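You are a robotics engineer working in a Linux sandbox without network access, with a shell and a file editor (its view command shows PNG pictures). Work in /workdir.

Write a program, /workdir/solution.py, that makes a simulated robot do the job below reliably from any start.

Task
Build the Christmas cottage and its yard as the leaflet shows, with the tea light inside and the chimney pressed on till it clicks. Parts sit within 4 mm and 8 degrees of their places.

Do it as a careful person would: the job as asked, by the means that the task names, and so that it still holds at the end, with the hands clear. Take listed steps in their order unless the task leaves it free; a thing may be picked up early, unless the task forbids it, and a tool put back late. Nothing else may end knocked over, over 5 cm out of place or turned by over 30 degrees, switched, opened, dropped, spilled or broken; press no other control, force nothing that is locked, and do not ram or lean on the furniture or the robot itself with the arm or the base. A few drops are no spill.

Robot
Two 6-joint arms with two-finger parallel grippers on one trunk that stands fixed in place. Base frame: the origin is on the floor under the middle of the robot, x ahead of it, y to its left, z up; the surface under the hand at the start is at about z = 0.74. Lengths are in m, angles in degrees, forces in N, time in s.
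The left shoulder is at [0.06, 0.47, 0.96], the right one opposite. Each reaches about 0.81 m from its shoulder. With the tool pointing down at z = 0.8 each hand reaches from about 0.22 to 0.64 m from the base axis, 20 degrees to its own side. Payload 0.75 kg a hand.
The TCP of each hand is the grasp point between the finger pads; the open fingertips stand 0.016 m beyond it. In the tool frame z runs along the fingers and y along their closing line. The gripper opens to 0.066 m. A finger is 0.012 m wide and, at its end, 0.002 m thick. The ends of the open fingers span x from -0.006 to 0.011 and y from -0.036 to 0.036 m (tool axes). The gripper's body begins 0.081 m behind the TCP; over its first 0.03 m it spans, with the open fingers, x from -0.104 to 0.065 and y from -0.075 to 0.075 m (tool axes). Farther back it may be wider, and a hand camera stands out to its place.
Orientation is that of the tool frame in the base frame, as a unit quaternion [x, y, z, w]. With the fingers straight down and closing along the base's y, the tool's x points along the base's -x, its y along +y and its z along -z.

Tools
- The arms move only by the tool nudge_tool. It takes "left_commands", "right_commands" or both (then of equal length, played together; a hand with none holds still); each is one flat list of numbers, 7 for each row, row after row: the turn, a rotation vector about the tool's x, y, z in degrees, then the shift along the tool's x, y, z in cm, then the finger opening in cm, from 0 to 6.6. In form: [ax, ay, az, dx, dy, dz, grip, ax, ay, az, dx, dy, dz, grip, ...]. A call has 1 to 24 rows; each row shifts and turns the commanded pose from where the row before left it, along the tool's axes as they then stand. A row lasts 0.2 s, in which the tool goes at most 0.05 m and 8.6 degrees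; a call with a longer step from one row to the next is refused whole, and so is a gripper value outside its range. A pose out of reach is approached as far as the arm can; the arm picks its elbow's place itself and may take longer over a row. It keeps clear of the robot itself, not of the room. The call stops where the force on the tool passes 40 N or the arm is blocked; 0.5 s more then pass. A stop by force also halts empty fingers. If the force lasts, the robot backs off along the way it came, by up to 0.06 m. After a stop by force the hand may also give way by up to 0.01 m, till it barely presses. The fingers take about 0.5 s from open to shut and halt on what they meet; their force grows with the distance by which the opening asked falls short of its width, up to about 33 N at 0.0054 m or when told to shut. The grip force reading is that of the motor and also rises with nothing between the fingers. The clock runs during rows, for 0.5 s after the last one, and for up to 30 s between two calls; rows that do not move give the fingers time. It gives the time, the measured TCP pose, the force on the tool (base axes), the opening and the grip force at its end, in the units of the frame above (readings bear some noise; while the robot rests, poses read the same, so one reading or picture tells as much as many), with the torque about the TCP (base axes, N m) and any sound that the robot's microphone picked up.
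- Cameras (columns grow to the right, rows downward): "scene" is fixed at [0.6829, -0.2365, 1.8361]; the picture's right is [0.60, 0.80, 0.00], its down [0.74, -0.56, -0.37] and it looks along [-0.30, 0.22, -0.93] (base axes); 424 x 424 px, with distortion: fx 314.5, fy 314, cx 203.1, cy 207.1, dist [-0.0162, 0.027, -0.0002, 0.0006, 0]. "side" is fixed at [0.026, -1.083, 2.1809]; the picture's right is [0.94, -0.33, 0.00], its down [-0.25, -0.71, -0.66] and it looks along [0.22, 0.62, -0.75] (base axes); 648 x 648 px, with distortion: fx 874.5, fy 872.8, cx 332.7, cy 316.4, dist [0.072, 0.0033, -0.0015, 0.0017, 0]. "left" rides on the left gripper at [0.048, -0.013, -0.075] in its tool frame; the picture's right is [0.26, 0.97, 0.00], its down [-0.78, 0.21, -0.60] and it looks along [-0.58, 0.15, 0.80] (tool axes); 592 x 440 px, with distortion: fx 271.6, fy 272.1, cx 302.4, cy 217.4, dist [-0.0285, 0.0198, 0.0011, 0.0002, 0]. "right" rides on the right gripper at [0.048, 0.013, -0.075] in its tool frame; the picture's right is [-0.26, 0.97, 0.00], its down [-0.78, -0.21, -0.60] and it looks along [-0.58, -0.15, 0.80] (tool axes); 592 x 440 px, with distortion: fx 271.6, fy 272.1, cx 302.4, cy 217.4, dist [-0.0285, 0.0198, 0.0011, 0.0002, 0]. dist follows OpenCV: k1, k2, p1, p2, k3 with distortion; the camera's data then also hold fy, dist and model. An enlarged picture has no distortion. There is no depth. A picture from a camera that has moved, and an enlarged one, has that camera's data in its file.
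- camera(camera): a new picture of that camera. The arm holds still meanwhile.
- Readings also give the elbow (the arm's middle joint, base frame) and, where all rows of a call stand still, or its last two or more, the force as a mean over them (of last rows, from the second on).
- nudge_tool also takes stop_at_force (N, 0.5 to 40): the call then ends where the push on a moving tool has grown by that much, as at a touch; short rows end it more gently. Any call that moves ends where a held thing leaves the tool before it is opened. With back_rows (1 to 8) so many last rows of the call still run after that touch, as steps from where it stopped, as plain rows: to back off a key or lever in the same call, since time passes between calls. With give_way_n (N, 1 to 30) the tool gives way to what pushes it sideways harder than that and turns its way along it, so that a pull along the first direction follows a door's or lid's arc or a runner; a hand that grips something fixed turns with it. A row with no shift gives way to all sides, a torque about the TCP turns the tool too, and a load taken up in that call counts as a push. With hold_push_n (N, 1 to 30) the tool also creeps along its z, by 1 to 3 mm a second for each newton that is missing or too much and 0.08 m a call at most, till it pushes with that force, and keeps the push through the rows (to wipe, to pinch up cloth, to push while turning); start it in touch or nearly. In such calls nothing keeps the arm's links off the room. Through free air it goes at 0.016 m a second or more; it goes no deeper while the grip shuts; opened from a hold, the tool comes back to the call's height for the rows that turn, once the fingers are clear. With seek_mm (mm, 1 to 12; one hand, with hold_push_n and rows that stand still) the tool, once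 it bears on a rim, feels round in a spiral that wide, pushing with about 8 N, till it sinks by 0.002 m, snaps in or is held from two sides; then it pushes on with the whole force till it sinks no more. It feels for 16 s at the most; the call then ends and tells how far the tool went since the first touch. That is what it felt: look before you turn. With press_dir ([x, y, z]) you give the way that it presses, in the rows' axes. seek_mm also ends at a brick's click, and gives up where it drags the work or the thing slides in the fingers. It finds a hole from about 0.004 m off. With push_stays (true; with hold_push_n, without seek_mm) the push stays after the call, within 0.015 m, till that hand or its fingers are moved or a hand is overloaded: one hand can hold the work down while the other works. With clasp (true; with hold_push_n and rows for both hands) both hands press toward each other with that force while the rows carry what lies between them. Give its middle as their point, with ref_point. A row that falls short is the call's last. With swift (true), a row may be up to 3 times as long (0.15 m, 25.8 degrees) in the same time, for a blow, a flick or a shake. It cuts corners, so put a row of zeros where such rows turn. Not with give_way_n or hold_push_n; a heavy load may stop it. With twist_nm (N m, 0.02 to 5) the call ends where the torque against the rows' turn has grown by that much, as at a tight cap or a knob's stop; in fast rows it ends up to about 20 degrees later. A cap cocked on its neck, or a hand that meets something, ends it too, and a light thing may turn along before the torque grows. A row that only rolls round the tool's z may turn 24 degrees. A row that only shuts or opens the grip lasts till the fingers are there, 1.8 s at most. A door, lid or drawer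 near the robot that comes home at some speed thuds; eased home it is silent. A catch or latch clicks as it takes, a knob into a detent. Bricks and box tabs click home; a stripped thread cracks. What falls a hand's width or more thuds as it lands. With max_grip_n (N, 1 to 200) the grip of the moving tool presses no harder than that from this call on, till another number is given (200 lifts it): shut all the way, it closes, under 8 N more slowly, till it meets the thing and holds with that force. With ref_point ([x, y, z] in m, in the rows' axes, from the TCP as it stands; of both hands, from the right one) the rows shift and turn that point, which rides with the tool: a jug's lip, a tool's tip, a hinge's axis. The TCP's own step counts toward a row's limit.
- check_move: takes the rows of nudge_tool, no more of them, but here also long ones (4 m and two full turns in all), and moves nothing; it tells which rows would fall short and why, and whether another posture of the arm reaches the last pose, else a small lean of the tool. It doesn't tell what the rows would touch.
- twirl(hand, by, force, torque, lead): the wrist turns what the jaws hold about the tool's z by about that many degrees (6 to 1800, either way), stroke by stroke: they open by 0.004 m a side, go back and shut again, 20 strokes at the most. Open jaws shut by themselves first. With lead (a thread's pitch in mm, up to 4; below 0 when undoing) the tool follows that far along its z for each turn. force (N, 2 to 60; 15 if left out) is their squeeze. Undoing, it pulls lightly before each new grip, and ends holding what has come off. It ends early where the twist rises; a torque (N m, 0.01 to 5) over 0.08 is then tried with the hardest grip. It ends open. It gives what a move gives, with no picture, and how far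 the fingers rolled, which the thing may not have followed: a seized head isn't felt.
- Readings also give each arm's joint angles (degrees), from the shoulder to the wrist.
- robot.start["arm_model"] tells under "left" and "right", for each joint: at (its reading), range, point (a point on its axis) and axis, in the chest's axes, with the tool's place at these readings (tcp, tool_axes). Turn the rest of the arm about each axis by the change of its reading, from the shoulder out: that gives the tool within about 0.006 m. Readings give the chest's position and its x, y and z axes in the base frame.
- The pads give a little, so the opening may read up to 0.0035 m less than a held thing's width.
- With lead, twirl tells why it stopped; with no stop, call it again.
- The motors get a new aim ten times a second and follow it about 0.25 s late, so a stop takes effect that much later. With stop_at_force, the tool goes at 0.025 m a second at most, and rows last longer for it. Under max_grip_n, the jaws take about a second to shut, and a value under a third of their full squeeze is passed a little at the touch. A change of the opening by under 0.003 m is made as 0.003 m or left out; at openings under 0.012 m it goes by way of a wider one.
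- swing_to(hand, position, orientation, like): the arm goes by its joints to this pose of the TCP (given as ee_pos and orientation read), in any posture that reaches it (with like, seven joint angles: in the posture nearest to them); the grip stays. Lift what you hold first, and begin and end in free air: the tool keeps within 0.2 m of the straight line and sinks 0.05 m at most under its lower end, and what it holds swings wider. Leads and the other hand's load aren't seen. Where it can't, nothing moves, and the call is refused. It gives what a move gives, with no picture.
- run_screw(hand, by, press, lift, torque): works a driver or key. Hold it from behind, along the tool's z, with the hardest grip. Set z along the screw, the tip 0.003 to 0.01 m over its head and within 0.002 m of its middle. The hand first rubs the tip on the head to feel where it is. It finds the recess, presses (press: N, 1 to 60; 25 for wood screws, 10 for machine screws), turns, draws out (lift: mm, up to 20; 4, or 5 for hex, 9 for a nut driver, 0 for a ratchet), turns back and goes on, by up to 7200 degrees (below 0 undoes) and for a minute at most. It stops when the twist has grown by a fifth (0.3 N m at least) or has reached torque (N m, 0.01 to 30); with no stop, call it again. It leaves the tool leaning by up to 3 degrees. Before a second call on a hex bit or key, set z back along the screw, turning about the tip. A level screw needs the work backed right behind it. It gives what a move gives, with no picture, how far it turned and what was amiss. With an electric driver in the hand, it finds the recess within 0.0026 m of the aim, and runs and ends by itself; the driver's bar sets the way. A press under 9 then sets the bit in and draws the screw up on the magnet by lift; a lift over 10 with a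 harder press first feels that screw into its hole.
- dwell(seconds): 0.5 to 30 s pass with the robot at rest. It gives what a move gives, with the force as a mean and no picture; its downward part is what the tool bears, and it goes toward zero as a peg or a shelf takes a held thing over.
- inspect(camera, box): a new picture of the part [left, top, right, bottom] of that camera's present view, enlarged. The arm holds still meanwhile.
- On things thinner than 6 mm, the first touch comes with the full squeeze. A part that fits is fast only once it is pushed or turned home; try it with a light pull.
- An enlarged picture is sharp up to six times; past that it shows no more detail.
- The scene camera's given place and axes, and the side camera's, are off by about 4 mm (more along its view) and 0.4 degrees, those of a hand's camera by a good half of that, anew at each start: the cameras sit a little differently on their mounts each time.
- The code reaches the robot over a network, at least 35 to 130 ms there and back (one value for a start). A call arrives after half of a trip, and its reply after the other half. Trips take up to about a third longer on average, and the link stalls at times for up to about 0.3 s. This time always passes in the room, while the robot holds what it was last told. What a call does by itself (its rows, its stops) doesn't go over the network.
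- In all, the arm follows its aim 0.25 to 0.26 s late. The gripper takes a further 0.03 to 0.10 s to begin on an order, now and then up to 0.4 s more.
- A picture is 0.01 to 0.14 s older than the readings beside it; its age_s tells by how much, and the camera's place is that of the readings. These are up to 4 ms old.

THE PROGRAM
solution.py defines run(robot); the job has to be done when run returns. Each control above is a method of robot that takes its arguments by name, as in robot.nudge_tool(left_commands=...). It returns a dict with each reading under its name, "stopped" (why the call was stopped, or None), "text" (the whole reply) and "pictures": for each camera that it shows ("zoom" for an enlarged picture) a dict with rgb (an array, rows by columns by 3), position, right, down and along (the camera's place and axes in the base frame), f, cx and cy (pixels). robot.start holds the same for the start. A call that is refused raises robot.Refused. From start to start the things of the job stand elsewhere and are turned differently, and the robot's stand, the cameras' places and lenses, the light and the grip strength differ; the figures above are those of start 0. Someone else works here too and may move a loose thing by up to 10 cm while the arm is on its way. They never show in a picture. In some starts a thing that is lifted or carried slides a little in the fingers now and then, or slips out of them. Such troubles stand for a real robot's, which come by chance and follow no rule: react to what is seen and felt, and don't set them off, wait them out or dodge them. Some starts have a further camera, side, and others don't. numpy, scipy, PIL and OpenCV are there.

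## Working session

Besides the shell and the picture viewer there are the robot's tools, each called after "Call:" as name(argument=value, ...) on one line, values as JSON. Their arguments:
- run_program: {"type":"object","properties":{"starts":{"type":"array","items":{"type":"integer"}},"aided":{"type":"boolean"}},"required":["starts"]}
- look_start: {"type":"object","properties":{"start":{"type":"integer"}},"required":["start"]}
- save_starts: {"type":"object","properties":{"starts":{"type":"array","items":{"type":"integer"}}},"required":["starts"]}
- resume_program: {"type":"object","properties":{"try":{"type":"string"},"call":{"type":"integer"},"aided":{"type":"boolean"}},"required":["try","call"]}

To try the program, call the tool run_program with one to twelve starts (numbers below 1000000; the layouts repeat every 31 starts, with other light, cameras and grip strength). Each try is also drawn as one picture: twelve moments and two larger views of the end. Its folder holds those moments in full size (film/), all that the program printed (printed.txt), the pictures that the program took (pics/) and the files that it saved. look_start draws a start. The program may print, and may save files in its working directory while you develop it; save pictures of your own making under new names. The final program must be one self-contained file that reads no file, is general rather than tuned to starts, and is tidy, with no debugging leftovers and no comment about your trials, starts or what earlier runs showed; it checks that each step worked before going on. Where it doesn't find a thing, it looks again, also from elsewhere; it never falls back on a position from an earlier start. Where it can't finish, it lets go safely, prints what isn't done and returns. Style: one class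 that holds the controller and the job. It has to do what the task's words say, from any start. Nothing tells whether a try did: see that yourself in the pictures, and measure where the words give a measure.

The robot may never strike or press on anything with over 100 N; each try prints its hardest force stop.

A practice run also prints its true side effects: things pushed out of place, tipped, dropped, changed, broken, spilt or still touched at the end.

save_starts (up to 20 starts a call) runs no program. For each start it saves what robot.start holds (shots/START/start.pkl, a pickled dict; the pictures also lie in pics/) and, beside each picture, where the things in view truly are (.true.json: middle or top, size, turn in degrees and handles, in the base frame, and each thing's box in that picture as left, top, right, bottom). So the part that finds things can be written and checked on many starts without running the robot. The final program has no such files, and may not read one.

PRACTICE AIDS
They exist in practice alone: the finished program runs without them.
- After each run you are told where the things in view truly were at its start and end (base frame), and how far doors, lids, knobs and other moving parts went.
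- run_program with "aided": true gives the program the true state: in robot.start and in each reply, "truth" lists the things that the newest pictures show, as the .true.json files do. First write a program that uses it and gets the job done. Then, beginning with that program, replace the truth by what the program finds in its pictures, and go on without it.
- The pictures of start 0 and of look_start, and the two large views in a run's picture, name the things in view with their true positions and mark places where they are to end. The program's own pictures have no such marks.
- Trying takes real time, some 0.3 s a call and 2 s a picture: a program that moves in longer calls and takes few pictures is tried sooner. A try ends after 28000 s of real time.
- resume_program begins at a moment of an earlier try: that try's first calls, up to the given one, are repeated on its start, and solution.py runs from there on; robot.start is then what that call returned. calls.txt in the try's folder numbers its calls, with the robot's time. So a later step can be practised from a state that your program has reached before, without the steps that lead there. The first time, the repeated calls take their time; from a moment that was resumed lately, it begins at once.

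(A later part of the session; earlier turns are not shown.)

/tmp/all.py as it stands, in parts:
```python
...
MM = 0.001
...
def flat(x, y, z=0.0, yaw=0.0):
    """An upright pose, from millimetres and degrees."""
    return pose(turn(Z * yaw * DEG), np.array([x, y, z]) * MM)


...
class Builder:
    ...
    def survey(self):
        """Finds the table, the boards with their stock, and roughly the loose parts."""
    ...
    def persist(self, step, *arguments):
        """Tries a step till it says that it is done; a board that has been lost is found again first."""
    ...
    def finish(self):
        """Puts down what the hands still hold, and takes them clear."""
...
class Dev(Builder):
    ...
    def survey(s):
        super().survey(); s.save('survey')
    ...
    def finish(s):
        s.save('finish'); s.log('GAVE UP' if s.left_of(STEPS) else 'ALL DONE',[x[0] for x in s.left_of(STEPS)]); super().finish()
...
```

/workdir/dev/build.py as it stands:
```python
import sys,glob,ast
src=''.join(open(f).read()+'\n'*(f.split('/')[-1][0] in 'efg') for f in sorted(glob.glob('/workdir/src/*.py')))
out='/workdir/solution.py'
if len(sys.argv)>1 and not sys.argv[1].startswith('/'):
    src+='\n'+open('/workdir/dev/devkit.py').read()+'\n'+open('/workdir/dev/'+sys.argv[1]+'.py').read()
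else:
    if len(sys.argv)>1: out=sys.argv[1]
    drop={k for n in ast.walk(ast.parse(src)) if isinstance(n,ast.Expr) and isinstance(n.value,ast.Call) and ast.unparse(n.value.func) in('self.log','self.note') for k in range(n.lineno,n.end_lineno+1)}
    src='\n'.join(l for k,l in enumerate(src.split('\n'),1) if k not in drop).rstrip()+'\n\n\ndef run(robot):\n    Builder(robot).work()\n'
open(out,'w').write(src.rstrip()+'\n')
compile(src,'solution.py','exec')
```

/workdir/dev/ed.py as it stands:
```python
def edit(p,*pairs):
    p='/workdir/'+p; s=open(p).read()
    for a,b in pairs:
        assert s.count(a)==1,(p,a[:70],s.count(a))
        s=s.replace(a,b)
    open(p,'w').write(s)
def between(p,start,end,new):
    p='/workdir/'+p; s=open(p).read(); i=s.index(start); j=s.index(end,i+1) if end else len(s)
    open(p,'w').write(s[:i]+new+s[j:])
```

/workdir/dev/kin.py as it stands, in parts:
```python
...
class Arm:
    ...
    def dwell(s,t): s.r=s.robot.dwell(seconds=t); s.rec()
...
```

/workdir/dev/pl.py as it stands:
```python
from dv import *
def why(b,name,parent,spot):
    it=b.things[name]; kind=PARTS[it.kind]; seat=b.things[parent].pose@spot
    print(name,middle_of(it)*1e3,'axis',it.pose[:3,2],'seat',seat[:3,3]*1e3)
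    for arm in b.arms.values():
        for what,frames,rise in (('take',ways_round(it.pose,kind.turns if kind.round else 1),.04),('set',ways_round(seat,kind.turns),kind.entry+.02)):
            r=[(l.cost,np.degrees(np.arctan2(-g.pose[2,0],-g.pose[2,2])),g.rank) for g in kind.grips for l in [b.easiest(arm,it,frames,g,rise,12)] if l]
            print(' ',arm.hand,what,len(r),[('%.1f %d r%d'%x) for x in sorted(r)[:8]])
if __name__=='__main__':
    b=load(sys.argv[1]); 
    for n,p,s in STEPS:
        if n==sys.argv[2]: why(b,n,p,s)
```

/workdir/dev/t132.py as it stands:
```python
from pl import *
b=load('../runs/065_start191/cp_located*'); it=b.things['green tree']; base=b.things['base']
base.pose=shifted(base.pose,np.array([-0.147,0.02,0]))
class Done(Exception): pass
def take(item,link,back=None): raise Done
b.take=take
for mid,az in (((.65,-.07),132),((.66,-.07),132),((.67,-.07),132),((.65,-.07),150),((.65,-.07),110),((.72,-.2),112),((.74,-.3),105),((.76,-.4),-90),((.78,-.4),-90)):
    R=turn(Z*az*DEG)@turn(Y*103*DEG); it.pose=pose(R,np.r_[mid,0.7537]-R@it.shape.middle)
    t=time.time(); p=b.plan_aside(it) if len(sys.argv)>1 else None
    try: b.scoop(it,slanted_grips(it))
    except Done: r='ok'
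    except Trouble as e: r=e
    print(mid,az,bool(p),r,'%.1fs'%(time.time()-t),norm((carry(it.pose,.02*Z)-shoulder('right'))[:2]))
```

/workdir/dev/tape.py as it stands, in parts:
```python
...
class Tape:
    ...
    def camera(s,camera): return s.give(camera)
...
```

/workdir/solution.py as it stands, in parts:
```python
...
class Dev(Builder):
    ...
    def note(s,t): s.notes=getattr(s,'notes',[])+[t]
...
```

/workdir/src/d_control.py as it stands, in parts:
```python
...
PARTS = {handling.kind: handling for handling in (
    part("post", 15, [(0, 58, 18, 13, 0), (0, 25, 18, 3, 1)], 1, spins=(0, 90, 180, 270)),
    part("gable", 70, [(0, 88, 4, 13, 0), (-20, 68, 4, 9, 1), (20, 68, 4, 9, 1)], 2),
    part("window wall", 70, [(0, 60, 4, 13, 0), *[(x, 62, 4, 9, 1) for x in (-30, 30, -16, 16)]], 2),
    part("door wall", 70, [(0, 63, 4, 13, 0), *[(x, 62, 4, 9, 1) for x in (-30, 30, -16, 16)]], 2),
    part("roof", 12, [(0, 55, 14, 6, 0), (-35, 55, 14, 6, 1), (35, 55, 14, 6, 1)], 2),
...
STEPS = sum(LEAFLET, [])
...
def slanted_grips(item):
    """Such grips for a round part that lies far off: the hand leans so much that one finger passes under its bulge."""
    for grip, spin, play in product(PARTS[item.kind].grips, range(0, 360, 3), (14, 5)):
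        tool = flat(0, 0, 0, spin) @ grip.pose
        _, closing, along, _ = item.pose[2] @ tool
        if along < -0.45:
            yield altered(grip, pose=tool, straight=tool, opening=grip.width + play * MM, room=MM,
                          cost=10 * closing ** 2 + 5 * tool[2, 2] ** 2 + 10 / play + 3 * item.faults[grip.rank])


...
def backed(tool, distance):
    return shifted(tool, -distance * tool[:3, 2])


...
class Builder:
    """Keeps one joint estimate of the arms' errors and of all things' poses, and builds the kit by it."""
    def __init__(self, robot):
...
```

```bash
cd /workdir; python - <<'E'
import sys; sys.path.insert(0,'dev')
from ed import edit
edit('src/d_control.py',
("for grip, spin, play in product(PARTS[item.kind].grips, range(0, 360, 3), (14, 5)):","for grip, spin, play, back in product(PARTS[item.kind].grips, range(0, 360, 3), (14, 5), (0, 3)):"),
("tool = flat(0, 0, 0, spin) @ grip.pose\n        _, c","tool = flat(0, 0, 0, spin) @ backed(grip.pose, back * MM)\n        _, c"),
("+ 10 / play + 3","+ 10 / play + back + 3"))
E
cd dev; OMP_NUM_THREADS=1 python t132.py; cd ..; cat > dev/exp26.py <<'E'
CAP=400
def body(b):
    r=b.robot; l=r.camera(camera='left'); s=r.camera(camera='right'); r.start=dict(s,pictures={**l['pictures'],**s['pictures']})
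    Builder.__init__(b,r)
    b.survey()
    b.persist(b.build,*[s for s in STEPS if s[0]=='green tree'][0]); b.finish()
E
python dev/build.py exp26; grep -n "def __init__" -A 26 src/*.py | cut -d- -f3-; grep -n "start\[" src/*.py
```

```text
[63 0s] SCOOP right 6.21 0.04 [-8.17  7.36  7.  ] [ 0.61  0.32 -0.72] [-0.74 -0.67  0.  ]
(0.65, -0.07) 132 False ok 1.7s 0.7168007223514203
[63 0s] SCOOP right 7.31 0.04 [-7.78  7.78  7.  ] [ 0.63  0.35 -0.69] [-0.74 -0.67  0.  ]
(0.66, -0.07) 132 False ok 1.6s 0.7252922344852589
(0.67, -0.07) 132 False no finger gets under the green tree 1.6s 0.7338217598611545
(0.65, -0.07) 150 False no finger gets under the green tree 1.8s 0.7244480183954408
[63 0s] SCOOP right 5.52 0.04 [-7.65  6.2  -1.74] [ 0.54  0.29 -0.79] [-0.94 -0.34  0.  ]
(0.65, -0.07) 110 False ok 1.7s 0.7069488491598857
(0.72, -0.2) 112 False no finger gets under the green tree 1.8s 0.7134470280062805
[63 0s] SCOOP right 4.83 0.04 [-8.9   6.47  7.  ] [ 0.61 -0.02 -0.79] [-0.97 -0.26  0.  ]
(0.74, -0.3) 105 False ok 1.7s 0.7018372645919687
[63 0s] SCOOP right 5.17 0.04 [-8.9  -6.47  7.  ] [ 0.59  0.18 -0.79] [1. 0. 0.]
(0.76, -0.4) -90 False ok 1.7s 0.7065278671077737
[63 0s] SCOOP right 10.17 0.04 [-9.9 -9.9  7. ] [ 0.71  0.16 -0.69] [1. 0. 0.]
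(0.78, -0.4) -90 False ok 1.6s 0.7263481444871047
src/d_control.py:213:    def __init__(self, robot):
        self.robot, self.spread, self.things, self.fixed, self.arms = robot, np.zeros((0, 0)), {}, [], {}
        self.moment, self.clicked, self.rack_home = 0, False, None
        for hand in SIDE:
            self.arms[hand] = Record(hand=hand, slot=self.allot(ARM_SPREAD), error=np.zeros(24),
                                     joints=None, grip=WIDE, load=None)
        self.scene = Record(slot=self.allot(spread_of(6, 0.4)), error=np.zeros(6))
        self.read(robot.start)
        for hand, arm in self.arms.items():
            self.restart(arm)
            arm.lens = inverse(tool_at(hand, arm.joints)) @ view_of(robot.start["pictures"][hand]).pose

    # ------------------------------------------------------------ the estimate

    def allot(self, spread):
        start = len(self.spread)
        self.spread = linalg.block_diag(self.spread, spread)
        return slice(start, len(self.spread))

    def add(self, name, kind, frame, spread, parent=None):
        item = self.things[name] = thing(kind, frame, name)
        item.slot, item.holder, item.sure, item.done = self.allot(spread), None, parent is not None, False
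        item.faults, item.setbacks = Counter(), 0             # failures of its holds and grips, and since it was last taken
        self.put(item, frame, spread, parent)
        return item

    def rebind(self, item, slopes, spread):
src/d_control.py:223:            arm.lens = inverse(tool_at(hand, arm.joints)) @ view_of(robot.start["pictures"][hand]).pose
```

Call:
resume_program(try="063_start191", call=111, aided=true)

```text
start 191: the program ran to its end; ended at 231 s after 2 calls; force stops 0; side effects: none; picture: runs/067_start191/film.png
truly, at the start (base frame, m): snowy yard base middle [0.519, 0.016, 0.752], turned -91.0 degrees; grooved corner post middle [0.365, 0.451, 0.785], turned -95.0 degrees; grooved corner post middle [0.359, 0.386, 0.785], turned -95.0 degrees; grooved corner post middle [0.354, 0.32, 0.785], turned -95.0 degrees; grooved corner post middle [0.348, 0.254, 0.785], turned -95.0 degrees; door wall middle [0.421, 0.412, 0.793], turned -95.0 degrees; window wall middle [0.411, 0.282, 0.793], turned -95.0 degrees; gable wall middle [0.483, 0.427, 0.812], turned -95.0 degrees; gable wall middle [0.558, 0.42, 0.812], turned -95.0 degrees; battery tea light middle [0.286, -0.382, 0.759], turned 100.0 degrees; cottage roof middle [0.552, 0.271, 0.794], turned -74.0 degrees; picket fence middle [0.358, -0.378, 0.77], turned -91.0 degrees; picket fence middle [0.413, -0.379, 0.77], turned -91.0 degrees; green brush tree middle [0.587, -0.121, 0.775], turned 110.0 degrees; pink brush tree middle [0.559, -0.301, 0.786], turned -91.0 degrees; red brush tree middle [0.618, -0.312, 0.788], turned -166.0 degrees
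truly, at the end (base frame, m): snowy yard base middle [0.372, 0.038, 0.752], turned -92.0 degrees; grooved corner post middle [0.365, 0.451, 0.785], turned -95.0 degrees; grooved corner post middle [0.359, 0.386, 0.785], turned -95.0 degrees; grooved corner post middle [0.354, 0.32, 0.785], turned -95.0 degrees; grooved corner post middle [0.348, 0.254, 0.785], turned -95.0 degrees; door wall middle [0.421, 0.412, 0.793], turned -95.0 degrees; window wall middle [0.411, 0.282, 0.793], turned -95.0 degrees; gable wall middle [0.483, 0.427, 0.812], turned -95.0 degrees; gable wall middle [0.558, 0.42, 0.812], turned -95.0 degrees; battery tea light middle [0.286, -0.382, 0.759], turned 100.0 degrees; cottage roof middle [0.552, 0.271, 0.794], turned -74.0 degrees; picket fence middle [0.358, -0.378, 0.77], turned -91.0 degrees; picket fence middle [0.413, -0.379, 0.77], turned -91.0 degrees; green brush tree middle [0.65, -0.07, 0.754], turned 25.0 degrees; pink brush tree middle [0.559, -0.301, 0.786], turned -91.0 degrees; red brush tree middle [0.618, -0.312, 0.788], turned -166.0 degrees
EXC
```

```bash
cd /workdir; grep -v "see#" runs/067_start191/log.txt | cut -c1-200 | tail -50
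```

```text
[2 0s]   reply ['taken']
Traceback (most recent call last):
  File "solution.py", line 2701, in run
    try: body(b)
         ~~~~^^^
  File "solution.py", line 2708, in body
    Builder.__init__(b,r)
    ~~~~~~~~~~~~~~~~^^^^^
  File "solution.py", line 977, in __init__
    self.read(robot.start)
    ~~~~~~~~~^^^^^^^^^^^^^
  File "solution.py", line 2655, in read
    return super().read(r)
           ~~~~~~~~~~~~^^^
  File "solution.py", line 1097, in read
    self.note_joints(arm, pose(Rotation.from_quat(reply[hand + "_orientation"]).as_matrix(), reply[hand + "_ee_pos"]))
                                                  ~~~~~^^^^^^^^^^^^^^^^^^^^^^^
KeyError: 'left_orientation'
```

```bash
cd /workdir; cat > dev/exp26.py <<'E'
CAP=400
def body(b):
    r=b.robot; d=r.dwell(seconds=0.5); l=r.camera(camera='left'); s=r.camera(camera='right'); r.start=dict(d,pictures={**l['pictures'],**s['pictures']})
    Builder.__init__(b,r)
    b.survey()
    b.persist(b.build,*[s for s in STEPS if s[0]=='green tree'][0]); b.finish()
E
python dev/build.py exp26
```

```text
(no output)
```

Call:
resume_program(try="063_start191", call=111, aided=true)

```text
start 191: the program ran to its end; ended at 551 s after 146 calls; force stops 0; side effects: none; picture: runs/068_start191/film.png
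truly, at the start (base frame, m): snowy yard base middle [0.519, 0.016, 0.752], turned -91.0 degrees; grooved corner post middle [0.365, 0.451, 0.785], turned -95.0 degrees; grooved corner post middle [0.359, 0.386, 0.785], turned -95.0 degrees; grooved corner post middle [0.354, 0.32, 0.785], turned -95.0 degrees; grooved corner post middle [0.348, 0.254, 0.785], turned -95.0 degrees; door wall middle [0.421, 0.412, 0.793], turned -95.0 degrees; window wall middle [0.411, 0.282, 0.793], turned -95.0 degrees; gable wall middle [0.483, 0.427, 0.812], turned -95.0 degrees; gable wall middle [0.558, 0.42, 0.812], turned -95.0 degrees; battery tea light middle [0.286, -0.382, 0.759], turned 100.0 degrees; cottage roof middle [0.552, 0.271, 0.794], turned -74.0 degrees; picket fence middle [0.358, -0.378, 0.77], turned -91.0 degrees; picket fence middle [0.413, -0.379, 0.77], turned -91.0 degrees; green brush tree middle [0.587, -0.121, 0.775], turned 110.0 degrees; pink brush tree middle [0.559, -0.301, 0.786], turned -91.0 degrees; red brush tree middle [0.618, -0.312, 0.788], turned -166.0 degrees
truly, at the end (base frame, m): snowy yard base middle [0.372, 0.037, 0.752], turned -92.0 degrees; grooved corner post middle [0.365, 0.451, 0.785], turned -95.0 degrees; grooved corner post middle [0.359, 0.386, 0.785], turned -95.0 degrees; grooved corner post middle [0.354, 0.32, 0.785], turned -95.0 degrees; grooved corner post middle [0.348, 0.254, 0.785], turned -95.0 degrees; door wall middle [0.421, 0.412, 0.793], turned -95.0 degrees; window wall middle [0.411, 0.282, 0.793], turned -95.0 degrees; gable wall middle [0.483, 0.427, 0.812], turned -95.0 degrees; gable wall middle [0.558, 0.42, 0.812], turned -95.0 degrees; battery tea light middle [0.286, -0.382, 0.759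], turned 100.0 degrees; cottage roof middle [0.552, 0.271, 0.794], turned -74.0 degrees; picket fence middle [0.358, -0.378, 0.77], turned -91.0 degrees; picket fence middle [0.413, -0.379, 0.77], turned -91.0 degrees; green brush tree middle [0.437, 0.139, 0.806], turned 49.0 degrees; pink brush tree middle [0.559, -0.301, 0.786], turned -91.0 degrees; red brush tree middle [0.618, -0.312, 0.788], turned -166.0 degrees
```

```bash
cd /workdir; grep -v "see#" runs/068_start191/log.txt | cut -c1-200 | tail -50
```

```text
[22 262s]   doubt
[22 262s] ===== green tree 66s real
[24 297s]   doubt
[30 302s] PIN#19 green tree False [652.13 -74.28 752.13] tilt 100 0.46/2.38/0.43 0.35/1.76/0.38 0.31/1.60/0.41 0.31/1.29/0.33 0.27/0.89/0.25
[38 317s]   doubt
[38 317s]   doubt
[41 328s]   doubt
[44 334s]   doubt
[47 334s] PIN#25 green tree False [652.89 -73.86 751.97] tilt 100 0.47/2.35/0.42 0.41/2.12/0.40 0.38/1.62/0.37 0.25/0.98/0.30 0.25/0.90/0.20
[55 346s]   doubt
[55 346s]   doubt
[60 359s]   doubt
[63 359s] PIN#31 green tree True [654.71 -71.76 753.13] tilt 103 0.79/4.09/0.58 0.47/1.95/0.43 0.53/1.89/0.39 0.26/1.35/0.24 0.34/1.22/0.20
[63 359s] PLAN green tree 2.7s none
[63 359s] PLAN green tree 2.8s none
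[63 359s] ASIDE green tree
[63 359s] PLAN green tree 2.9s none
[63 359s] PLAN green tree 3.2s none
[63 359s] PLAN green tree 3.4s none
[63 359s] PLAN green tree 3.3s none
[63 359s] PLAN green tree 3.4s none
[63 359s] TROUBLE no finger gets under the green tree
[63 359s]   doubt
[68 393s]   doubt
[71 393s] PIN#34 green tree True [653.24 -73.04 754.06] tilt 105 0.79/4.02/0.66 0.55/2.67/0.46 0.44/1.93/0.33 0.46/1.47/0.22 0.32/1.33/0.45
[71 393s] PLAN green tree 2.8s none
[71 393s] PLAN green tree 2.8s none
[71 393s] ASIDE green tree
[71 393s] PLAN green tree 2.9s none
[71 393s] PLAN green tree 3.2s none
[71 393s] PLAN green tree 3.4s none
[71 393s] PLAN green tree 3.3s none
[71 393s] PLAN green tree 3.4s none
[71 393s] SCOOP right 10.18 0.05 [ 4.22 11.   26.26] [ 0.67  0.29 -0.68] [-0.34 -0.12  0.93]
[76 429s] AGAIN 2.33 [ 36.67  63.75  51.07 -27.95  22.04 -96.9 ]
[81 433s] closed green tree 40.30 41.00 [-0.07  0.    0.16 -0.    0.06  0.  ]
[86 438s]   seek#38 green tree 0.82>0.86
[86 438s] PLAN green tree 0.0s start right 76/r0 0.00 end right 76/r0 1.04  [ 480. -335.  785.] = 1.9
[92 457s]   seek#40 green tree 0.79>0.85
[107 479s] PIN#44 green tree True [ 483.8  -379.79  772.59] tilt 103 0.73/4.03/0.71 0.64/3.44/0.55 0.53/2.37/0.46 0.33/1.85/0.36 0.31/1.70/0.34
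[107 479s] PLAN green tree 0.1s start right 52/r0 0.90 end right 52/r0 1.55  [440. 134. 760.] = 3.6
[115 495s] closed green tree 39.70 41.00 [ 0.4   0.   -0.28 -0.    0.2  -0.  ]
[117 498s] PLAN green tree 0.0s start right 52/r0 0.00 end right 52/r0 1.78  [441. 134. 760.] = 2.9
[130 524s] hover [ 0.53  1.71 18.6   0.53 -0.28 -0.01]
[131 525s] touch [-0.07 -0.23 10.23 -0.3  -0.03  0.14]
[132 527s] press [-2.17 -2.17  2.98 -0.19  1.29 -0.42] 4
[133 528s] lower -2.00 [-0.39 -0.07 -0.05 -0.11  0.11 -0.19]
[135 528s] lowered [-0.12  0.45 -0.04 -0.02 -0.16 -0.22]
[141 532s] RESULT green tree [ 0.16  0.48 -0.22 -0.07 -0.14  0.37]
[141 532s] GAVE UP ['post 1', 'post 2', 'post 3', 'post 4', 'tea light', 'gable 1', 'gable 2', 'window wall', 'door wall', 'roof', 'chimney', 'pink tree', 'red tree', 'snowman', 'lamp', 'fence 1', 'fe
```

```bash
cd /workdir; python dev/build.py; diff bak/final_062.py solution.py; awk 'length>130' solution.py | wc -l; grep -c "self.log\|self.note(" solution.py; python -m pyflakes solution.py 2>&1 | head; cp solution.py bak/final_069.py; tar czf bak/ctx22.tgz src
```

```text
916a917,926
> def slanted_grips(item):
>     """Such grips for a round part that lies far off: the hand leans so much that one finger passes under its bulge."""
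>     for grip, spin, play, back in product(PARTS[item.kind].grips, range(0, 360, 3), (14, 5), (0, 3)):
>         tool = flat(0, 0, 0, spin) @ backed(grip.pose, back * MM)
>         _, closing, along, _ = item.pose[2] @ tool
>         if along < -0.45:
>             yield altered(grip, pose=tool, straight=tool, opening=grip.width + play * MM, room=MM,
>                           cost=10 * closing ** 2 + 5 * tool[2, 2] ** 2 + 10 / play + back + 3 * item.faults[grip.rank])
> 
> 
1976,1977c1986,1987
<     def scoop(self, item):
<         """Takes a wall that has fallen over."""
---
>     def scoop(self, item, grips):
>         """Takes a part that has fallen over, by the best of these grips; the fingers come along their own length."""
1979c1989
<         for grip, arm in product(fallen_grips(item), self.arms.values()):
---
>         for grip, arm in product(grips, self.arms.values()):
1986a1997
>             item.sure = False
2244c2255
<                 self.scoop(item)
---
>                 self.scoop(item, fallen_grips(item))
2320a2332,2334
>         if not link and not item.holder and PARTS[item.kind].round and item.pose[2, 2] < 0.5:
>             self.scoop(item, slanted_grips(item))
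>             link = self.bring(item, lambda: self.plan_aside(item))
2409c2423
<         leaning = [item for item in loose[1:] if gap([base], [item], 0.003) < 0.003]
---
>         leaning = [item for item in loose[1:] if gap([base], [item], 0.007) < 0.007]
0
0
python3.13: No module named pyflakes
```

Call:
run_program(starts=[198,199,202,203,204,205,206,207,208,209,210,222])

```text
start 198: the program ran to its end; ended at 2083 s after 1163 calls; force stops 0; side effects: none; picture: runs/069_start198/film.png
truly, at the start (base frame, m): snowy yard base middle [0.548, 0.099, 0.752], turned -95.0 degrees; grooved corner post middle [0.396, 0.493, 0.785], turned -91.0 degrees; grooved corner post middle [0.395, 0.427, 0.785], turned -91.0 degrees; grooved corner post middle [0.395, 0.361, 0.785], turned -91.0 degrees; grooved corner post middle [0.394, 0.295, 0.785], turned -91.0 degrees; door wall middle [0.456, 0.458, 0.793], turned -91.0 degrees; window wall middle [0.454, 0.328, 0.793], turned -91.0 degrees; gable wall middle [0.516, 0.477, 0.812], turned -91.0 degrees; gable wall middle [0.591, 0.476, 0.812], turned -91.0 degrees; battery tea light middle [0.611, -0.206, 0.776], turned 141.0 degrees; cottage roof middle [0.564, 0.339, 0.794], turned -91.0 degrees; picket fence middle [0.398, -0.299, 0.77], turned -90.0 degrees; picket fence middle [0.453, -0.298, 0.77], turned -90.0 degrees; green brush tree middle [0.597, -0.132, 0.804], turned -90.0 degrees; pink brush tree middle [0.379, -0.456, 0.753], turned 30.0 degrees; red brush tree middle [0.741, -0.31, 0.754], turned 5.0 degrees
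truly, at the end (base frame, m): snowy yard base middle [0.405, 0.072, 0.752], turned -97.0 degrees; grooved corner post middle [0.484, 0.115, 0.787], turned 173.0 degrees; grooved corner post middle [0.47, 0.01, 0.787], turned 83.0 degrees; grooved corner post middle [0.397, 0.019, 0.787], turned -7.0 degrees; grooved corner post middle [0.41, 0.124, 0.787], turned -97.0 degrees; door wall middle [0.404, 0.071, 0.795], turned -97.0 degrees; window wall middle [0.477, 0.062, 0.795], turned 83.0 degrees; gable wall middle [0.433, 0.014, 0.814], turned 173.0 degrees; gable wall middle [0.447, 0.12, 0.814], turned -7.0 degrees; battery tea light middle [0.441, 0.067, 0.778], turned 128.0 degrees; cottage roof middle [0.44, 0.069, 0.859], turned -97.0 degrees; picket fence middle [0.313, 0.025, 0.772], turned 83.0 degrees; picket fence middle [0.328, 0.14, 0.772], turned -97.0 degrees; green brush tree middle [0.48, 0.166, 0.806], turned 99.0 degrees; pink brush tree middle [0.399, 0.173, 0.788], turned 31.0 degrees; red brush tree middle [0.447, -0.037, 0.796], turned -54.0 degrees
The cottage and its yard are built.

start 199: the program ran to its end; ended at 1512 s after 928 calls; force stops 0; side effects: none; picture: runs/069_start199/film.png
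truly, at the start (base frame, m): snowy yard base middle [0.468, 0.043, 0.752], turned -79.0 degrees; grooved corner post middle [0.37, 0.456, 0.785], turned -91.0 degrees; grooved corner post middle [0.368, 0.39, 0.785], turned -91.0 degrees; grooved corner post middle [0.367, 0.324, 0.785], turned -91.0 degrees; grooved corner post middle [0.365, 0.258, 0.785], turned -91.0 degrees; door wall middle [0.429, 0.42, 0.793], turned -91.0 degrees; window wall middle [0.426, 0.29, 0.793], turned -91.0 degrees; gable wall middle [0.489, 0.438, 0.812], turned -91.0 degrees; gable wall middle [0.564, 0.436, 0.812], turned -91.0 degrees; battery tea light middle [0.543, -0.254, 0.776], turned -171.0 degrees; cottage roof middle [0.557, 0.296, 0.794], turned 2.0 degrees; picket fence middle [0.359, -0.354, 0.77], turned -91.0 degrees; picket fence middle [0.414, -0.355, 0.77], turned -91.0 degrees; green brush tree middle [0.562, -0.194, 0.804], turned -91.0 degrees; pink brush tree middle [0.621, -0.263, 0.78], turned -171.0 degrees; red brush tree middle [0.459, -0.429, 0.788], turned -14.0 degrees
truly, at the end (base frame, m): snowy yard base middle [0.369, 0.037, 0.752], turned -78.0 degrees; grooved corner post middle [0.429, 0.104, 0.788], turned -169.0 degrees; grooved corner post middle [0.45, 0.0, 0.787], turned 102.0 degrees; grooved corner post middle [0.378, -0.015, 0.788], turned 11.0 degrees; grooved corner post middle [0.357, 0.089, 0.788], turned -78.0 degrees; door wall middle [0.367, 0.036, 0.795], turned 102.0 degrees; window wall middle [0.44, 0.051, 0.795], turned 102.0 degrees; gable wall middle [0.415, -0.008, 0.814], turned -168.0 degrees; gable wall middle [0.394, 0.098, 0.814], turned -169.0 degrees; battery tea light middle [0.404, 0.044, 0.778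], turned 163.0 degrees; cottage roof middle [0.405, 0.043, 0.859], turned -79.0 degrees; picket fence middle [0.297, -0.036, 0.772], turned 102.0 degrees; picket fence middle [0.273, 0.077, 0.772], turned 102.0 degrees; green brush tree middle [0.409, 0.15, 0.806], turned 107.0 degrees; pink brush tree middle [0.33, 0.131, 0.788], turned -104.0 degrees; red brush tree middle [0.444, -0.053, 0.796], turned 26.0 degrees
The cottage and its yard are built.

start 202: the program ran to its end; ended at 1607 s after 965 calls; force stops 0; side effects: none; picture: runs/069_start202/film.png
truly, at the start (base frame, m): snowy yard base middle [0.434, 0.014, 0.752], turned -91.0 degrees; grooved corner post middle [0.323, 0.444, 0.785], turned -98.0 degrees; grooved corner post middle [0.314, 0.378, 0.785], turned -98.0 degrees; grooved corner post middle [0.306, 0.313, 0.785], turned -98.0 degrees; grooved corner post middle [0.297, 0.247, 0.785], turned -98.0 degrees; door wall middle [0.378, 0.401, 0.793], turned -98.0 degrees; window wall middle [0.361, 0.272, 0.793], turned -98.0 degrees; gable wall middle [0.44, 0.413, 0.812], turned -98.0 degrees; gable wall middle [0.514, 0.403, 0.812], turned -98.0 degrees; battery tea light middle [0.515, -0.285, 0.776], turned 8.0 degrees; cottage roof middle [0.493, 0.241, 0.794], turned 98.0 degrees; picket fence middle [0.315, -0.365, 0.77], turned -90.0 degrees; picket fence middle [0.37, -0.365, 0.77], turned -90.0 degrees; green brush tree middle [0.572, -0.361, 0.798], turned -76.0 degrees; pink brush tree middle [0.561, -0.505, 0.753], turned -124.0 degrees; red brush tree middle [0.495, -0.437, 0.788], turned 111.0 degrees
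truly, at the end (base frame, m): snowy yard base middle [0.369, 0.04, 0.752], turned -91.0 degrees; grooved corner post middle [0.442, 0.092, 0.787], turned 178.0 degrees; grooved corner post middle [0.44, -0.014, 0.787], turned 89.0 degrees; grooved corner post middle [0.366, -0.013, 0.787], turned -2.0 degrees; grooved corner post middle [0.369, 0.093, 0.787], turned -92.0 degrees; door wall middle [0.367, 0.041, 0.795], turned 89.0 degrees; gable wall middle [0.402, -0.014, 0.814], turned -2.0 degrees; gable wall middle [0.405, 0.092, 0.814], turned 178.0 degrees; battery tea light middle [0.404, 0.04, 0.778], turned -156.0 degrees; cottage roof middle [0.404, 0.041, 0.859], turned -92.0 degrees; picket fence middle [0.281, -0.015, 0.772], turned 89.0 degrees; picket fence middle [0.285, 0.1, 0.772], turned -91.0 degrees; green brush tree middle [0.434, 0.142, 0.806], turned -104.0 degrees; pink brush tree middle [0.352, 0.141, 0.788], turned -135.0 degrees; red brush tree middle [0.422, -0.064, 0.796], turned 133.0 degrees; little lamp post middle [0.322, 0.077, 0.796], turned 131.0 degrees
The cottage and its yard are built.

start 203: the program ran to its end; ended at 1281 s after 852 calls; force stops 0; side effects: none; picture: runs/069_start203/film.png
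truly, at the start (base frame, m): snowy yard base middle [0.52, 0.047, 0.752], turned -5.0 degrees; grooved corner post middle [0.399, 0.48, 0.785], turned -98.0 degrees; grooved corner post middle [0.39, 0.414, 0.785], turned -98.0 degrees; grooved corner post middle [0.381, 0.349, 0.785], turned -98.0 degrees; grooved corner post middle [0.373, 0.283, 0.785], turned -98.0 degrees; door wall middle [0.454, 0.437, 0.793], turned -98.0 degrees; window wall middle [0.436, 0.308, 0.793], turned -98.0 degrees; gable wall middle [0.516, 0.449, 0.812], turned -98.0 degrees; gable wall middle [0.59, 0.439, 0.812], turned -98.0 degrees; battery tea light middle [0.402, -0.136, 0.776], turned 7.0 degrees; cottage roof middle [0.553, 0.299, 0.794], turned 150.0 degrees; picket fence middle [0.385, -0.343, 0.77], turned -91.0 degrees; picket fence middle [0.44, -0.345, 0.77], turned -91.0 degrees; green brush tree middle [0.59, -0.184, 0.804], turned -91.0 degrees; pink brush tree middle [0.667, -0.389, 0.78], turned 176.0 degrees; red brush tree middle [0.647, -0.249, 0.788], turned 86.0 degrees
truly, at the end (base frame, m): snowy yard base middle [0.41, 0.036, 0.752], turned -3.0 degrees; grooved corner post middle [0.36, 0.11, 0.786], turned -93.0 degrees; grooved corner post middle [0.466, 0.106, 0.787], turned 178.0 degrees; grooved corner post middle [0.462, 0.032, 0.787], turned 88.0 degrees; grooved corner post middle [0.356, 0.036, 0.786], turned -3.0 degrees; door wall middle [0.409, 0.034, 0.794], turned 177.0 degrees; window wall middle [0.413, 0.108, 0.794], turned 178.0 degrees; gable wall middle [0.464, 0.069, 0.813], turned 88.0 degrees; gable wall middle [0.358, 0.074, 0.813], turned -93.0 degrees; battery tea light middle [0.411, 0.072, 0.777], turned 68.0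 degrees; cottage roof middle [0.411, 0.071, 0.858], turned 178.0 degrees; picket fence middle [0.464, -0.052, 0.772], turned -3.0 degrees; picket fence middle [0.348, -0.047, 0.771], turned -3.0 degrees; green brush tree middle [0.309, 0.103, 0.805], turned -146.0 degrees; pink brush tree middle [0.309, 0.021, 0.786], turned 138.0 degrees; red brush tree middle [0.515, 0.087, 0.797], turned 95.0 degrees
The cottage and its yard are built.

start 204: the program ran to its end; ended at 1577 s after 949 calls; force stops 0; side effects: none; picture: runs/069_start204/film.png
truly, at the start (base frame, m): snowy yard base middle [0.418, -0.021, 0.752], turned -93.0 degrees; grooved corner post middle [0.361, 0.434, 0.785], turned -81.0 degrees; grooved corner post middle [0.372, 0.369, 0.785], turned -81.0 degrees; grooved corner post middle [0.383, 0.304, 0.785], turned -81.0 degrees; grooved corner post middle [0.393, 0.239, 0.785], turned -81.0 degrees; door wall middle [0.426, 0.409, 0.793], turned -81.0 degrees; window wall middle [0.447, 0.281, 0.793], turned -81.0 degrees; gable wall middle [0.482, 0.439, 0.812], turned -81.0 degrees; gable wall middle [0.556, 0.451, 0.812], turned -81.0 degrees; battery tea light middle [0.319, -0.218, 0.776], turned 17.0 degrees; cottage roof middle [0.57, 0.324, 0.794], turned 98.0 degrees; picket fence middle [0.359, -0.412, 0.77], turned -84.0 degrees; picket fence middle [0.414, -0.406, 0.77], turned -84.0 degrees; green brush tree middle [0.541, -0.227, 0.804], turned -84.0 degrees; pink brush tree middle [0.55, -0.312, 0.786], turned -84.0 degrees; red brush tree middle [0.698, -0.403, 0.754], turned 105.0 degrees
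truly, at the end (base frame, m): snowy yard base middle [0.371, 0.046, 0.752], turned -92.0 degrees; grooved corner post middle [0.445, 0.097, 0.787], turned 178.0 degrees; grooved corner post middle [0.441, -0.009, 0.787], turned 88.0 degrees; grooved corner post middle [0.367, -0.007, 0.787], turned -2.0 degrees; grooved corner post middle [0.371, 0.099, 0.787], turned -92.0 degrees; door wall middle [0.37, 0.046, 0.795], turned -92.0 degrees; window wall middle [0.443, 0.043, 0.795], turned 88.0 degrees; gable wall middle [0.405, -0.008, 0.814], turned 178.0 degrees; gable wall middle [0.409, 0.098, 0.814], turned -2.0 degrees; battery tea light middle [0.406, 0.045, 0.778], turned -39.0 degrees; cottage roof middle [0.407, 0.044, 0.859], turned -92.0 degrees; picket fence middle [0.283, -0.008, 0.772], turned 88.0 degrees; picket fence middle [0.287, 0.107, 0.772], turned -92.0 degrees; green brush tree middle [0.437, 0.147, 0.806], turned -145.0 degrees; pink brush tree middle [0.355, 0.147, 0.788], turned -84.0 degrees; red brush tree middle [0.422, -0.059, 0.796], turned -110.0 degrees
The cottage and its yard are built.

start 205: the program ran to its end; ended at 1761 s after 1035 calls; force stops 0; side effects: none; picture: runs/069_start205/film.png
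truly, at the start (base frame, m): snowy yard base middle [0.517, -0.003, 0.752], turned -84.0 degrees; grooved corner post middle [0.406, 0.465, 0.785], turned -105.0 degrees; grooved corner post middle [0.388, 0.402, 0.785], turned -105.0 degrees; grooved corner post middle [0.371, 0.338, 0.785], turned -105.0 degrees; grooved corner post middle [0.353, 0.274, 0.785], turned -105.0 degrees; door wall middle [0.454, 0.415, 0.793], turned -105.0 degrees; window wall middle [0.42, 0.29, 0.793], turned -105.0 degrees; gable wall middle [0.517, 0.419, 0.812], turned -105.0 degrees; gable wall middle [0.59, 0.399, 0.812], turned -105.0 degrees; battery tea light middle [0.61, -0.457, 0.765], turned -166.0 degrees; cottage roof middle [0.538, 0.252, 0.794], turned 128.0 degrees; picket fence middle [0.366, -0.385, 0.77], turned -87.0 degrees; picket fence middle [0.421, -0.383, 0.77], turned -87.0 degrees; green brush tree middle [0.705, -0.256, 0.754], turned 108.0 degrees; pink brush tree middle [0.316, -0.369, 0.78], turned -13.0 degrees; red brush tree middle [0.711, -0.308, 0.754], turned -83.0 degrees
truly, at the end (base frame, m): snowy yard base middle [0.365, 0.035, 0.752], turned -84.0 degrees; grooved corner post middle [0.431, 0.096, 0.787], turned -173.0 degrees; grooved corner post middle [0.443, -0.01, 0.787], turned 96.0 degrees; grooved corner post middle [0.369, -0.018, 0.787], turned 6.0 degrees; grooved corner post middle [0.357, 0.087, 0.787], turned -84.0 degrees; door wall middle [0.363, 0.034, 0.795], turned -84.0 degrees; window wall middle [0.437, 0.043, 0.795], turned 96.0 degrees; gable wall middle [0.405, -0.014, 0.814], turned 6.0 degrees; gable wall middle [0.394, 0.091, 0.814], turned 6.0 degrees; battery tea light middle [0.4, 0.04, 0.778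], turned -46.0 degrees; cottage roof middle [0.4, 0.039, 0.859], turned 96.0 degrees; picket fence middle [0.286, -0.033, 0.772], turned 96.0 degrees; picket fence middle [0.273, 0.083, 0.772], turned 96.0 degrees; green brush tree middle [0.416, 0.144, 0.806], turned -162.0 degrees; pink brush tree middle [0.334, 0.132, 0.788], turned 176.0 degrees; red brush tree middle [0.431, -0.061, 0.796], turned 104.0 degrees
The cottage and its yard are built.

start 206: the program ran to its end; ended at 1596 s after 924 calls; force stops 0; side effects: none; picture: runs/069_start206/film.png
truly, at the start (base frame, m): snowy yard base middle [0.572, 0.062, 0.752], turned -89.0 degrees; grooved corner post middle [0.427, 0.514, 0.785], turned -105.0 degrees; grooved corner post middle [0.411, 0.45, 0.785], turned -105.0 degrees; grooved corner post middle [0.394, 0.386, 0.785], turned -105.0 degrees; grooved corner post middle [0.377, 0.322, 0.785], turned -105.0 degrees; door wall middle [0.476, 0.464, 0.793], turned -105.0 degrees; window wall middle [0.443, 0.339, 0.793], turned -105.0 degrees; gable wall middle [0.54, 0.469, 0.812], turned -105.0 degrees; gable wall middle [0.612, 0.45, 0.812], turned -105.0 degrees; battery tea light middle [0.391, -0.142, 0.776], turned 66.0 degrees; cottage roof middle [0.553, 0.323, 0.794], turned -105.0 degrees; picket fence middle [0.414, -0.329, 0.77], turned -90.0 degrees; picket fence middle [0.469, -0.329, 0.77], turned -90.0 degrees; green brush tree middle [0.672, -0.249, 0.798], turned -5.0 degrees; pink brush tree middle [0.368, -0.243, 0.78], turned -11.0 degrees; red brush tree middle [0.67, -0.172, 0.788], turned 129.0 degrees
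truly, at the end (base frame, m): snowy yard base middle [0.398, 0.037, 0.752], turned -88.0 degrees; grooved corner post middle [0.468, 0.092, 0.788], turned -178.0 degrees; grooved corner post middle [0.472, -0.014, 0.788], turned 92.0 degrees; grooved corner post middle [0.398, -0.017, 0.788], turned 2.0 degrees; grooved corner post middle [0.394, 0.09, 0.788], turned -88.0 degrees; door wall middle [0.396, 0.037, 0.795], turned 92.0 degrees; window wall middle [0.471, 0.04, 0.795], turned 92.0 degrees; gable wall middle [0.436, -0.016, 0.814], turned 2.0 degrees; gable wall middle [0.431, 0.091, 0.814], turned -178.0 degrees; battery tea light middle [0.434, 0.038, 0.778], turned -5.0 degrees; cottage roof middle [0.434, 0.039, 0.859], turned -87.0 degrees; picket fence middle [0.315, -0.024, 0.772], turned 92.0 degrees; picket fence middle [0.31, 0.091, 0.772], turned -88.0 degrees; green brush tree middle [0.457, 0.142, 0.806], turned -173.0 degrees; pink brush tree middle [0.375, 0.136, 0.788], turned 115.0 degrees; red brush tree middle [0.457, -0.064, 0.796], turned -173.0 degrees
The cottage and its yard are built.

start 207: the program ran to its end; ended at 1683 s after 968 calls; force stops 0; side effects: none; picture: runs/069_start207/film.png
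truly, at the start (base frame, m): snowy yard base middle [0.442, 0.006, 0.752], turned -89.0 degrees; grooved corner post middle [0.337, 0.403, 0.785], turned -84.0 degrees; grooved corner post middle [0.343, 0.337, 0.785], turned -84.0 degrees; grooved corner post middle [0.349, 0.271, 0.785], turned -84.0 degrees; grooved corner post middle [0.356, 0.206, 0.785], turned -84.0 degrees; door wall middle [0.4, 0.374, 0.793], turned -84.0 degrees; window wall middle [0.412, 0.244, 0.793], turned -84.0 degrees; gable wall middle [0.457, 0.399, 0.812], turned -84.0 degrees; gable wall middle [0.532, 0.407, 0.812], turned -84.0 degrees; battery tea light middle [0.423, -0.241, 0.776], turned -19.0 degrees; cottage roof middle [0.575, 0.251, 0.785], turned 89.0 degrees; picket fence middle [0.39, -0.367, 0.77], turned -86.0 degrees; picket fence middle [0.445, -0.363, 0.77], turned -86.0 degrees; green brush tree middle [0.59, -0.358, 0.804], turned 132.0 degrees; pink brush tree middle [0.572, -0.427, 0.78], turned 98.0 degrees; red brush tree middle [0.511, -0.517, 0.754], turned -163.0 degrees
truly, at the end (base frame, m): snowy yard base middle [0.368, 0.017, 0.752], turned -89.0 degrees; grooved corner post middle [0.439, 0.071, 0.787], turned -179.0 degrees; grooved corner post middle [0.441, -0.035, 0.788], turned 92.0 degrees; grooved corner post middle [0.367, -0.036, 0.787], turned 1.0 degrees; grooved corner post middle [0.365, 0.07, 0.787], turned -89.0 degrees; door wall middle [0.366, 0.018, 0.795], turned 91.0 degrees; window wall middle [0.44, 0.019, 0.795], turned -89.0 degrees; gable wall middle [0.403, -0.036, 0.814], turned 1.0 degrees; gable wall middle [0.403, 0.071, 0.814], turned -179.0 degrees; battery tea light middle [0.403, 0.019, 0.778], turned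 98.0 degrees; cottage roof middle [0.403, 0.02, 0.859], turned 90.0 degrees; picket fence middle [0.283, -0.042, 0.772], turned 91.0 degrees; picket fence middle [0.281, 0.074, 0.772], turned 91.0 degrees; green brush tree middle [0.428, 0.121, 0.806], turned 53.0 degrees; pink brush tree middle [0.346, 0.117, 0.788], turned -72.0 degrees; red brush tree middle [0.425, -0.085, 0.796], turned 145.0 degrees
The cottage and its yard are built.

start 208: the program ran to its end; ended at 1628 s after 966 calls; force stops 0; side effects: none; picture: runs/069_start208/film.png
truly, at the start (base frame, m): snowy yard base middle [0.5, 0.016, 0.752], turned -89.0 degrees; grooved corner post middle [0.386, 0.451, 0.785], turned -90.0 degrees; grooved corner post middle [0.386, 0.385, 0.785], turned -90.0 degrees; grooved corner post middle [0.387, 0.319, 0.785], turned -90.0 degrees; grooved corner post middle [0.387, 0.253, 0.785], turned -90.0 degrees; door wall middle [0.446, 0.416, 0.793], turned -90.0 degrees; window wall middle [0.447, 0.286, 0.793], turned -90.0 degrees; gable wall middle [0.506, 0.437, 0.812], turned -90.0 degrees; gable wall middle [0.581, 0.437, 0.812], turned -90.0 degrees; battery tea light middle [0.589, -0.326, 0.776], turned 3.0 degrees; cottage roof middle [0.592, 0.275, 0.794], turned -162.0 degrees; picket fence middle [0.445, -0.362, 0.77], turned -92.0 degrees; picket fence middle [0.5, -0.364, 0.77], turned -92.0 degrees; green brush tree middle [0.65, -0.203, 0.804], turned -92.0 degrees; pink brush tree middle [0.332, -0.317, 0.753], turned -90.0 degrees; red brush tree middle [0.643, -0.522, 0.754], turned -135.0 degrees
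truly, at the end (base frame, m): snowy yard base middle [0.399, 0.037, 0.752], turned -89.0 degrees; grooved corner post middle [0.469, 0.092, 0.787], turned -179.0 degrees; grooved corner post middle [0.472, -0.014, 0.788], turned 92.0 degrees; grooved corner post middle [0.398, -0.016, 0.788], turned 1.0 degrees; grooved corner post middle [0.396, 0.09, 0.787], turned -88.0 degrees; door wall middle [0.397, 0.038, 0.795], turned 92.0 degrees; window wall middle [0.47, 0.039, 0.795], turned 92.0 degrees; gable wall middle [0.435, -0.016, 0.814], turned -178.0 degrees; gable wall middle [0.432, 0.091, 0.814], turned -178.0 degrees; battery tea light middle [0.434, 0.038, 0.778], turned 1.0 degrees; cottage roof middle [0.433, 0.038, 0.859], turned 91.0 degrees; picket fence middle [0.315, -0.023, 0.772], turned 92.0 degrees; picket fence middle [0.311, 0.093, 0.772], turned -89.0 degrees; green brush tree middle [0.458, 0.142, 0.806], turned 75.0 degrees; pink brush tree middle [0.376, 0.136, 0.788], turned 80.0 degrees; red brush tree middle [0.457, -0.064, 0.796], turned -69.0 degrees
The cottage and its yard are built.

start 209: the program ran to its end; ended at 1687 s after 1002 calls; force stops 0; side effects: none; picture: runs/069_start209/film.png
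truly, at the start (base frame, m): snowy yard base middle [0.502, 0.008, 0.752], turned -98.0 degrees; grooved corner post middle [0.352, 0.406, 0.785], turned -81.0 degrees; grooved corner post middle [0.362, 0.34, 0.785], turned -81.0 degrees; grooved corner post middle [0.373, 0.275, 0.785], turned -81.0 degrees; grooved corner post middle [0.383, 0.21, 0.785], turned -81.0 degrees; door wall middle [0.417, 0.38, 0.793], turned -81.0 degrees; window wall middle [0.437, 0.252, 0.793], turned -81.0 degrees; gable wall middle [0.473, 0.409, 0.812], turned -81.0 degrees; gable wall middle [0.547, 0.42, 0.812], turned -81.0 degrees; battery tea light middle [0.385, -0.218, 0.776], turned -173.0 degrees; cottage roof middle [0.565, 0.272, 0.794], turned -177.0 degrees; picket fence middle [0.402, -0.421, 0.77], turned -74.0 degrees; picket fence middle [0.455, -0.406, 0.77], turned -74.0 degrees; green brush tree middle [0.549, -0.208, 0.804], turned -74.0 degrees; pink brush tree middle [0.572, -0.29, 0.786], turned -74.0 degrees; red brush tree middle [0.615, -0.511, 0.754], turned 6.0 degrees
truly, at the end (base frame, m): snowy yard base middle [0.371, 0.023, 0.752], turned -99.0 degrees; grooved corner post middle [0.45, 0.064, 0.787], turned 171.0 degrees; grooved corner post middle [0.434, -0.04, 0.787], turned 82.0 degrees; grooved corner post middle [0.361, -0.029, 0.787], turned -8.0 degrees; grooved corner post middle [0.377, 0.075, 0.787], turned -99.0 degrees; door wall middle [0.37, 0.022, 0.795], turned 81.0 degrees; window wall middle [0.442, 0.011, 0.795], turned -99.0 degrees; gable wall middle [0.398, -0.035, 0.814], turned 171.0 degrees; gable wall middle [0.414, 0.07, 0.814], turned 171.0 degrees; battery tea light middle [0.406, 0.018, 0.778], turned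 -68.0 degrees; cottage roof middle [0.406, 0.018, 0.859], turned 81.0 degrees; picket fence middle [0.277, -0.022, 0.772], turned 81.0 degrees; picket fence middle [0.295, 0.093, 0.772], turned -98.0 degrees; green brush tree middle [0.448, 0.115, 0.806], turned -143.0 degrees; pink brush tree middle [0.366, 0.125, 0.788], turned 98.0 degrees; red brush tree middle [0.411, -0.087, 0.796], turned -62.0 degrees
The cottage and its yard are built.

start 210: the program ran to its end; ended at 1607 s after 984 calls; force stops 0; side effects: none; picture: runs/069_start210/film.png
truly, at the start (base frame, m): snowy yard base middle [0.496, 0.016, 0.752], turned -91.0 degrees; grooved corner post middle [0.344, 0.442, 0.785], turned -96.0 degrees; grooved corner post middle [0.337, 0.376, 0.785], turned -96.0 degrees; grooved corner post middle [0.331, 0.311, 0.785], turned -96.0 degrees; grooved corner post middle [0.324, 0.245, 0.785], turned -96.0 degrees; door wall middle [0.4, 0.401, 0.793], turned -96.0 degrees; window wall middle [0.387, 0.272, 0.793], turned -96.0 degrees; gable wall middle [0.462, 0.415, 0.812], turned -96.0 degrees; gable wall middle [0.536, 0.408, 0.812], turned -96.0 degrees; battery tea light middle [0.374, -0.254, 0.776], turned -97.0 degrees; cottage roof middle [0.523, 0.254, 0.794], turned 33.0 degrees; picket fence middle [0.383, -0.344, 0.77], turned -94.0 degrees; picket fence middle [0.438, -0.348, 0.77], turned -94.0 degrees; green brush tree middle [0.594, -0.193, 0.804], turned -94.0 degrees; pink brush tree middle [0.588, -0.278, 0.786], turned -94.0 degrees; red brush tree middle [0.6, -0.43, 0.788], turned -59.0 degrees
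truly, at the end (base frame, m): snowy yard base middle [0.371, 0.041, 0.752], turned -90.0 degrees; grooved corner post middle [0.443, 0.094, 0.787], turned 180.0 degrees; grooved corner post middle [0.442, -0.012, 0.788], turned 90.0 degrees; grooved corner post middle [0.368, -0.012, 0.788], turned 0.0 degrees; grooved corner post middle [0.369, 0.095, 0.788], turned -90.0 degrees; door wall middle [0.369, 0.042, 0.795], turned -90.0 degrees; window wall middle [0.443, 0.042, 0.795], turned 90.0 degrees; gable wall middle [0.406, -0.012, 0.814], turned 180.0 degrees; gable wall middle [0.406, 0.095, 0.814], turned 0.0 degrees; battery tea light middle [0.406, 0.042, 0.778], turned -91.0 degrees; cottage roof middle [0.406, 0.043, 0.859], turned -90.0 degrees; picket fence middle [0.285, -0.016, 0.772], turned 90.0 degrees; picket fence middle [0.285, 0.1, 0.772], turned -91.0 degrees; green brush tree middle [0.433, 0.144, 0.806], turned 107.0 degrees; pink brush tree middle [0.351, 0.141, 0.788], turned 90.0 degrees; red brush tree middle [0.425, -0.061, 0.796], turned -47.0 degrees
The cottage and its yard are built.

start 222: the program ran to its end; ended at 1579 s after 966 calls; force stops 0; side effects: none; picture: runs/069_start222/film.png
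truly, at the start (base frame, m): snowy yard base middle [0.519, 0.016, 0.752], turned -91.0 degrees; grooved corner post middle [0.365, 0.451, 0.785], turned -95.0 degrees; grooved corner post middle [0.359, 0.386, 0.785], turned -95.0 degrees; grooved corner post middle [0.354, 0.32, 0.785], turned -95.0 degrees; grooved corner post middle [0.348, 0.254, 0.785], turned -95.0 degrees; door wall middle [0.421, 0.412, 0.793], turned -95.0 degrees; window wall middle [0.411, 0.282, 0.793], turned -95.0 degrees; gable wall middle [0.483, 0.427, 0.812], turned -95.0 degrees; gable wall middle [0.558, 0.42, 0.812], turned -95.0 degrees; battery tea light middle [0.286, -0.382, 0.759], turned 100.0 degrees; cottage roof middle [0.552, 0.271, 0.794], turned -74.0 degrees; picket fence middle [0.358, -0.378, 0.77], turned -91.0 degrees; picket fence middle [0.413, -0.379, 0.77], turned -91.0 degrees; green brush tree middle [0.587, -0.121, 0.775], turned 110.0 degrees; pink brush tree middle [0.559, -0.301, 0.786], turned -91.0 degrees; red brush tree middle [0.618, -0.312, 0.788], turned -166.0 degrees
truly, at the end (base frame, m): snowy yard base middle [0.373, 0.038, 0.752], turned -91.0 degrees; grooved corner post middle [0.446, 0.09, 0.787], turned 179.0 degrees; grooved corner post middle [0.444, -0.016, 0.787], turned 89.0 degrees; grooved corner post middle [0.37, -0.015, 0.787], turned -1.0 degrees; grooved corner post middle [0.372, 0.091, 0.787], turned -91.0 degrees; door wall middle [0.372, 0.037, 0.795], turned -91.0 degrees; window wall middle [0.445, 0.036, 0.795], turned 89.0 degrees; gable wall middle [0.408, -0.016, 0.814], turned 179.0 degrees; gable wall middle [0.409, 0.091, 0.814], turned 179.0 degrees; battery tea light middle [0.408, 0.037, 0.778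], turned 47.0 degrees; cottage roof middle [0.408, 0.036, 0.859], turned 89.0 degrees; picket fence middle [0.286, -0.018, 0.772], turned 89.0 degrees; picket fence middle [0.288, 0.098, 0.772], turned 89.0 degrees; green brush tree middle [0.437, 0.14, 0.806], turned 137.0 degrees; pink brush tree middle [0.355, 0.138, 0.788], turned 100.0 degrees; red brush tree middle [0.427, -0.066, 0.796], turned -37.0 degrees
The cottage and its yard are built.
```

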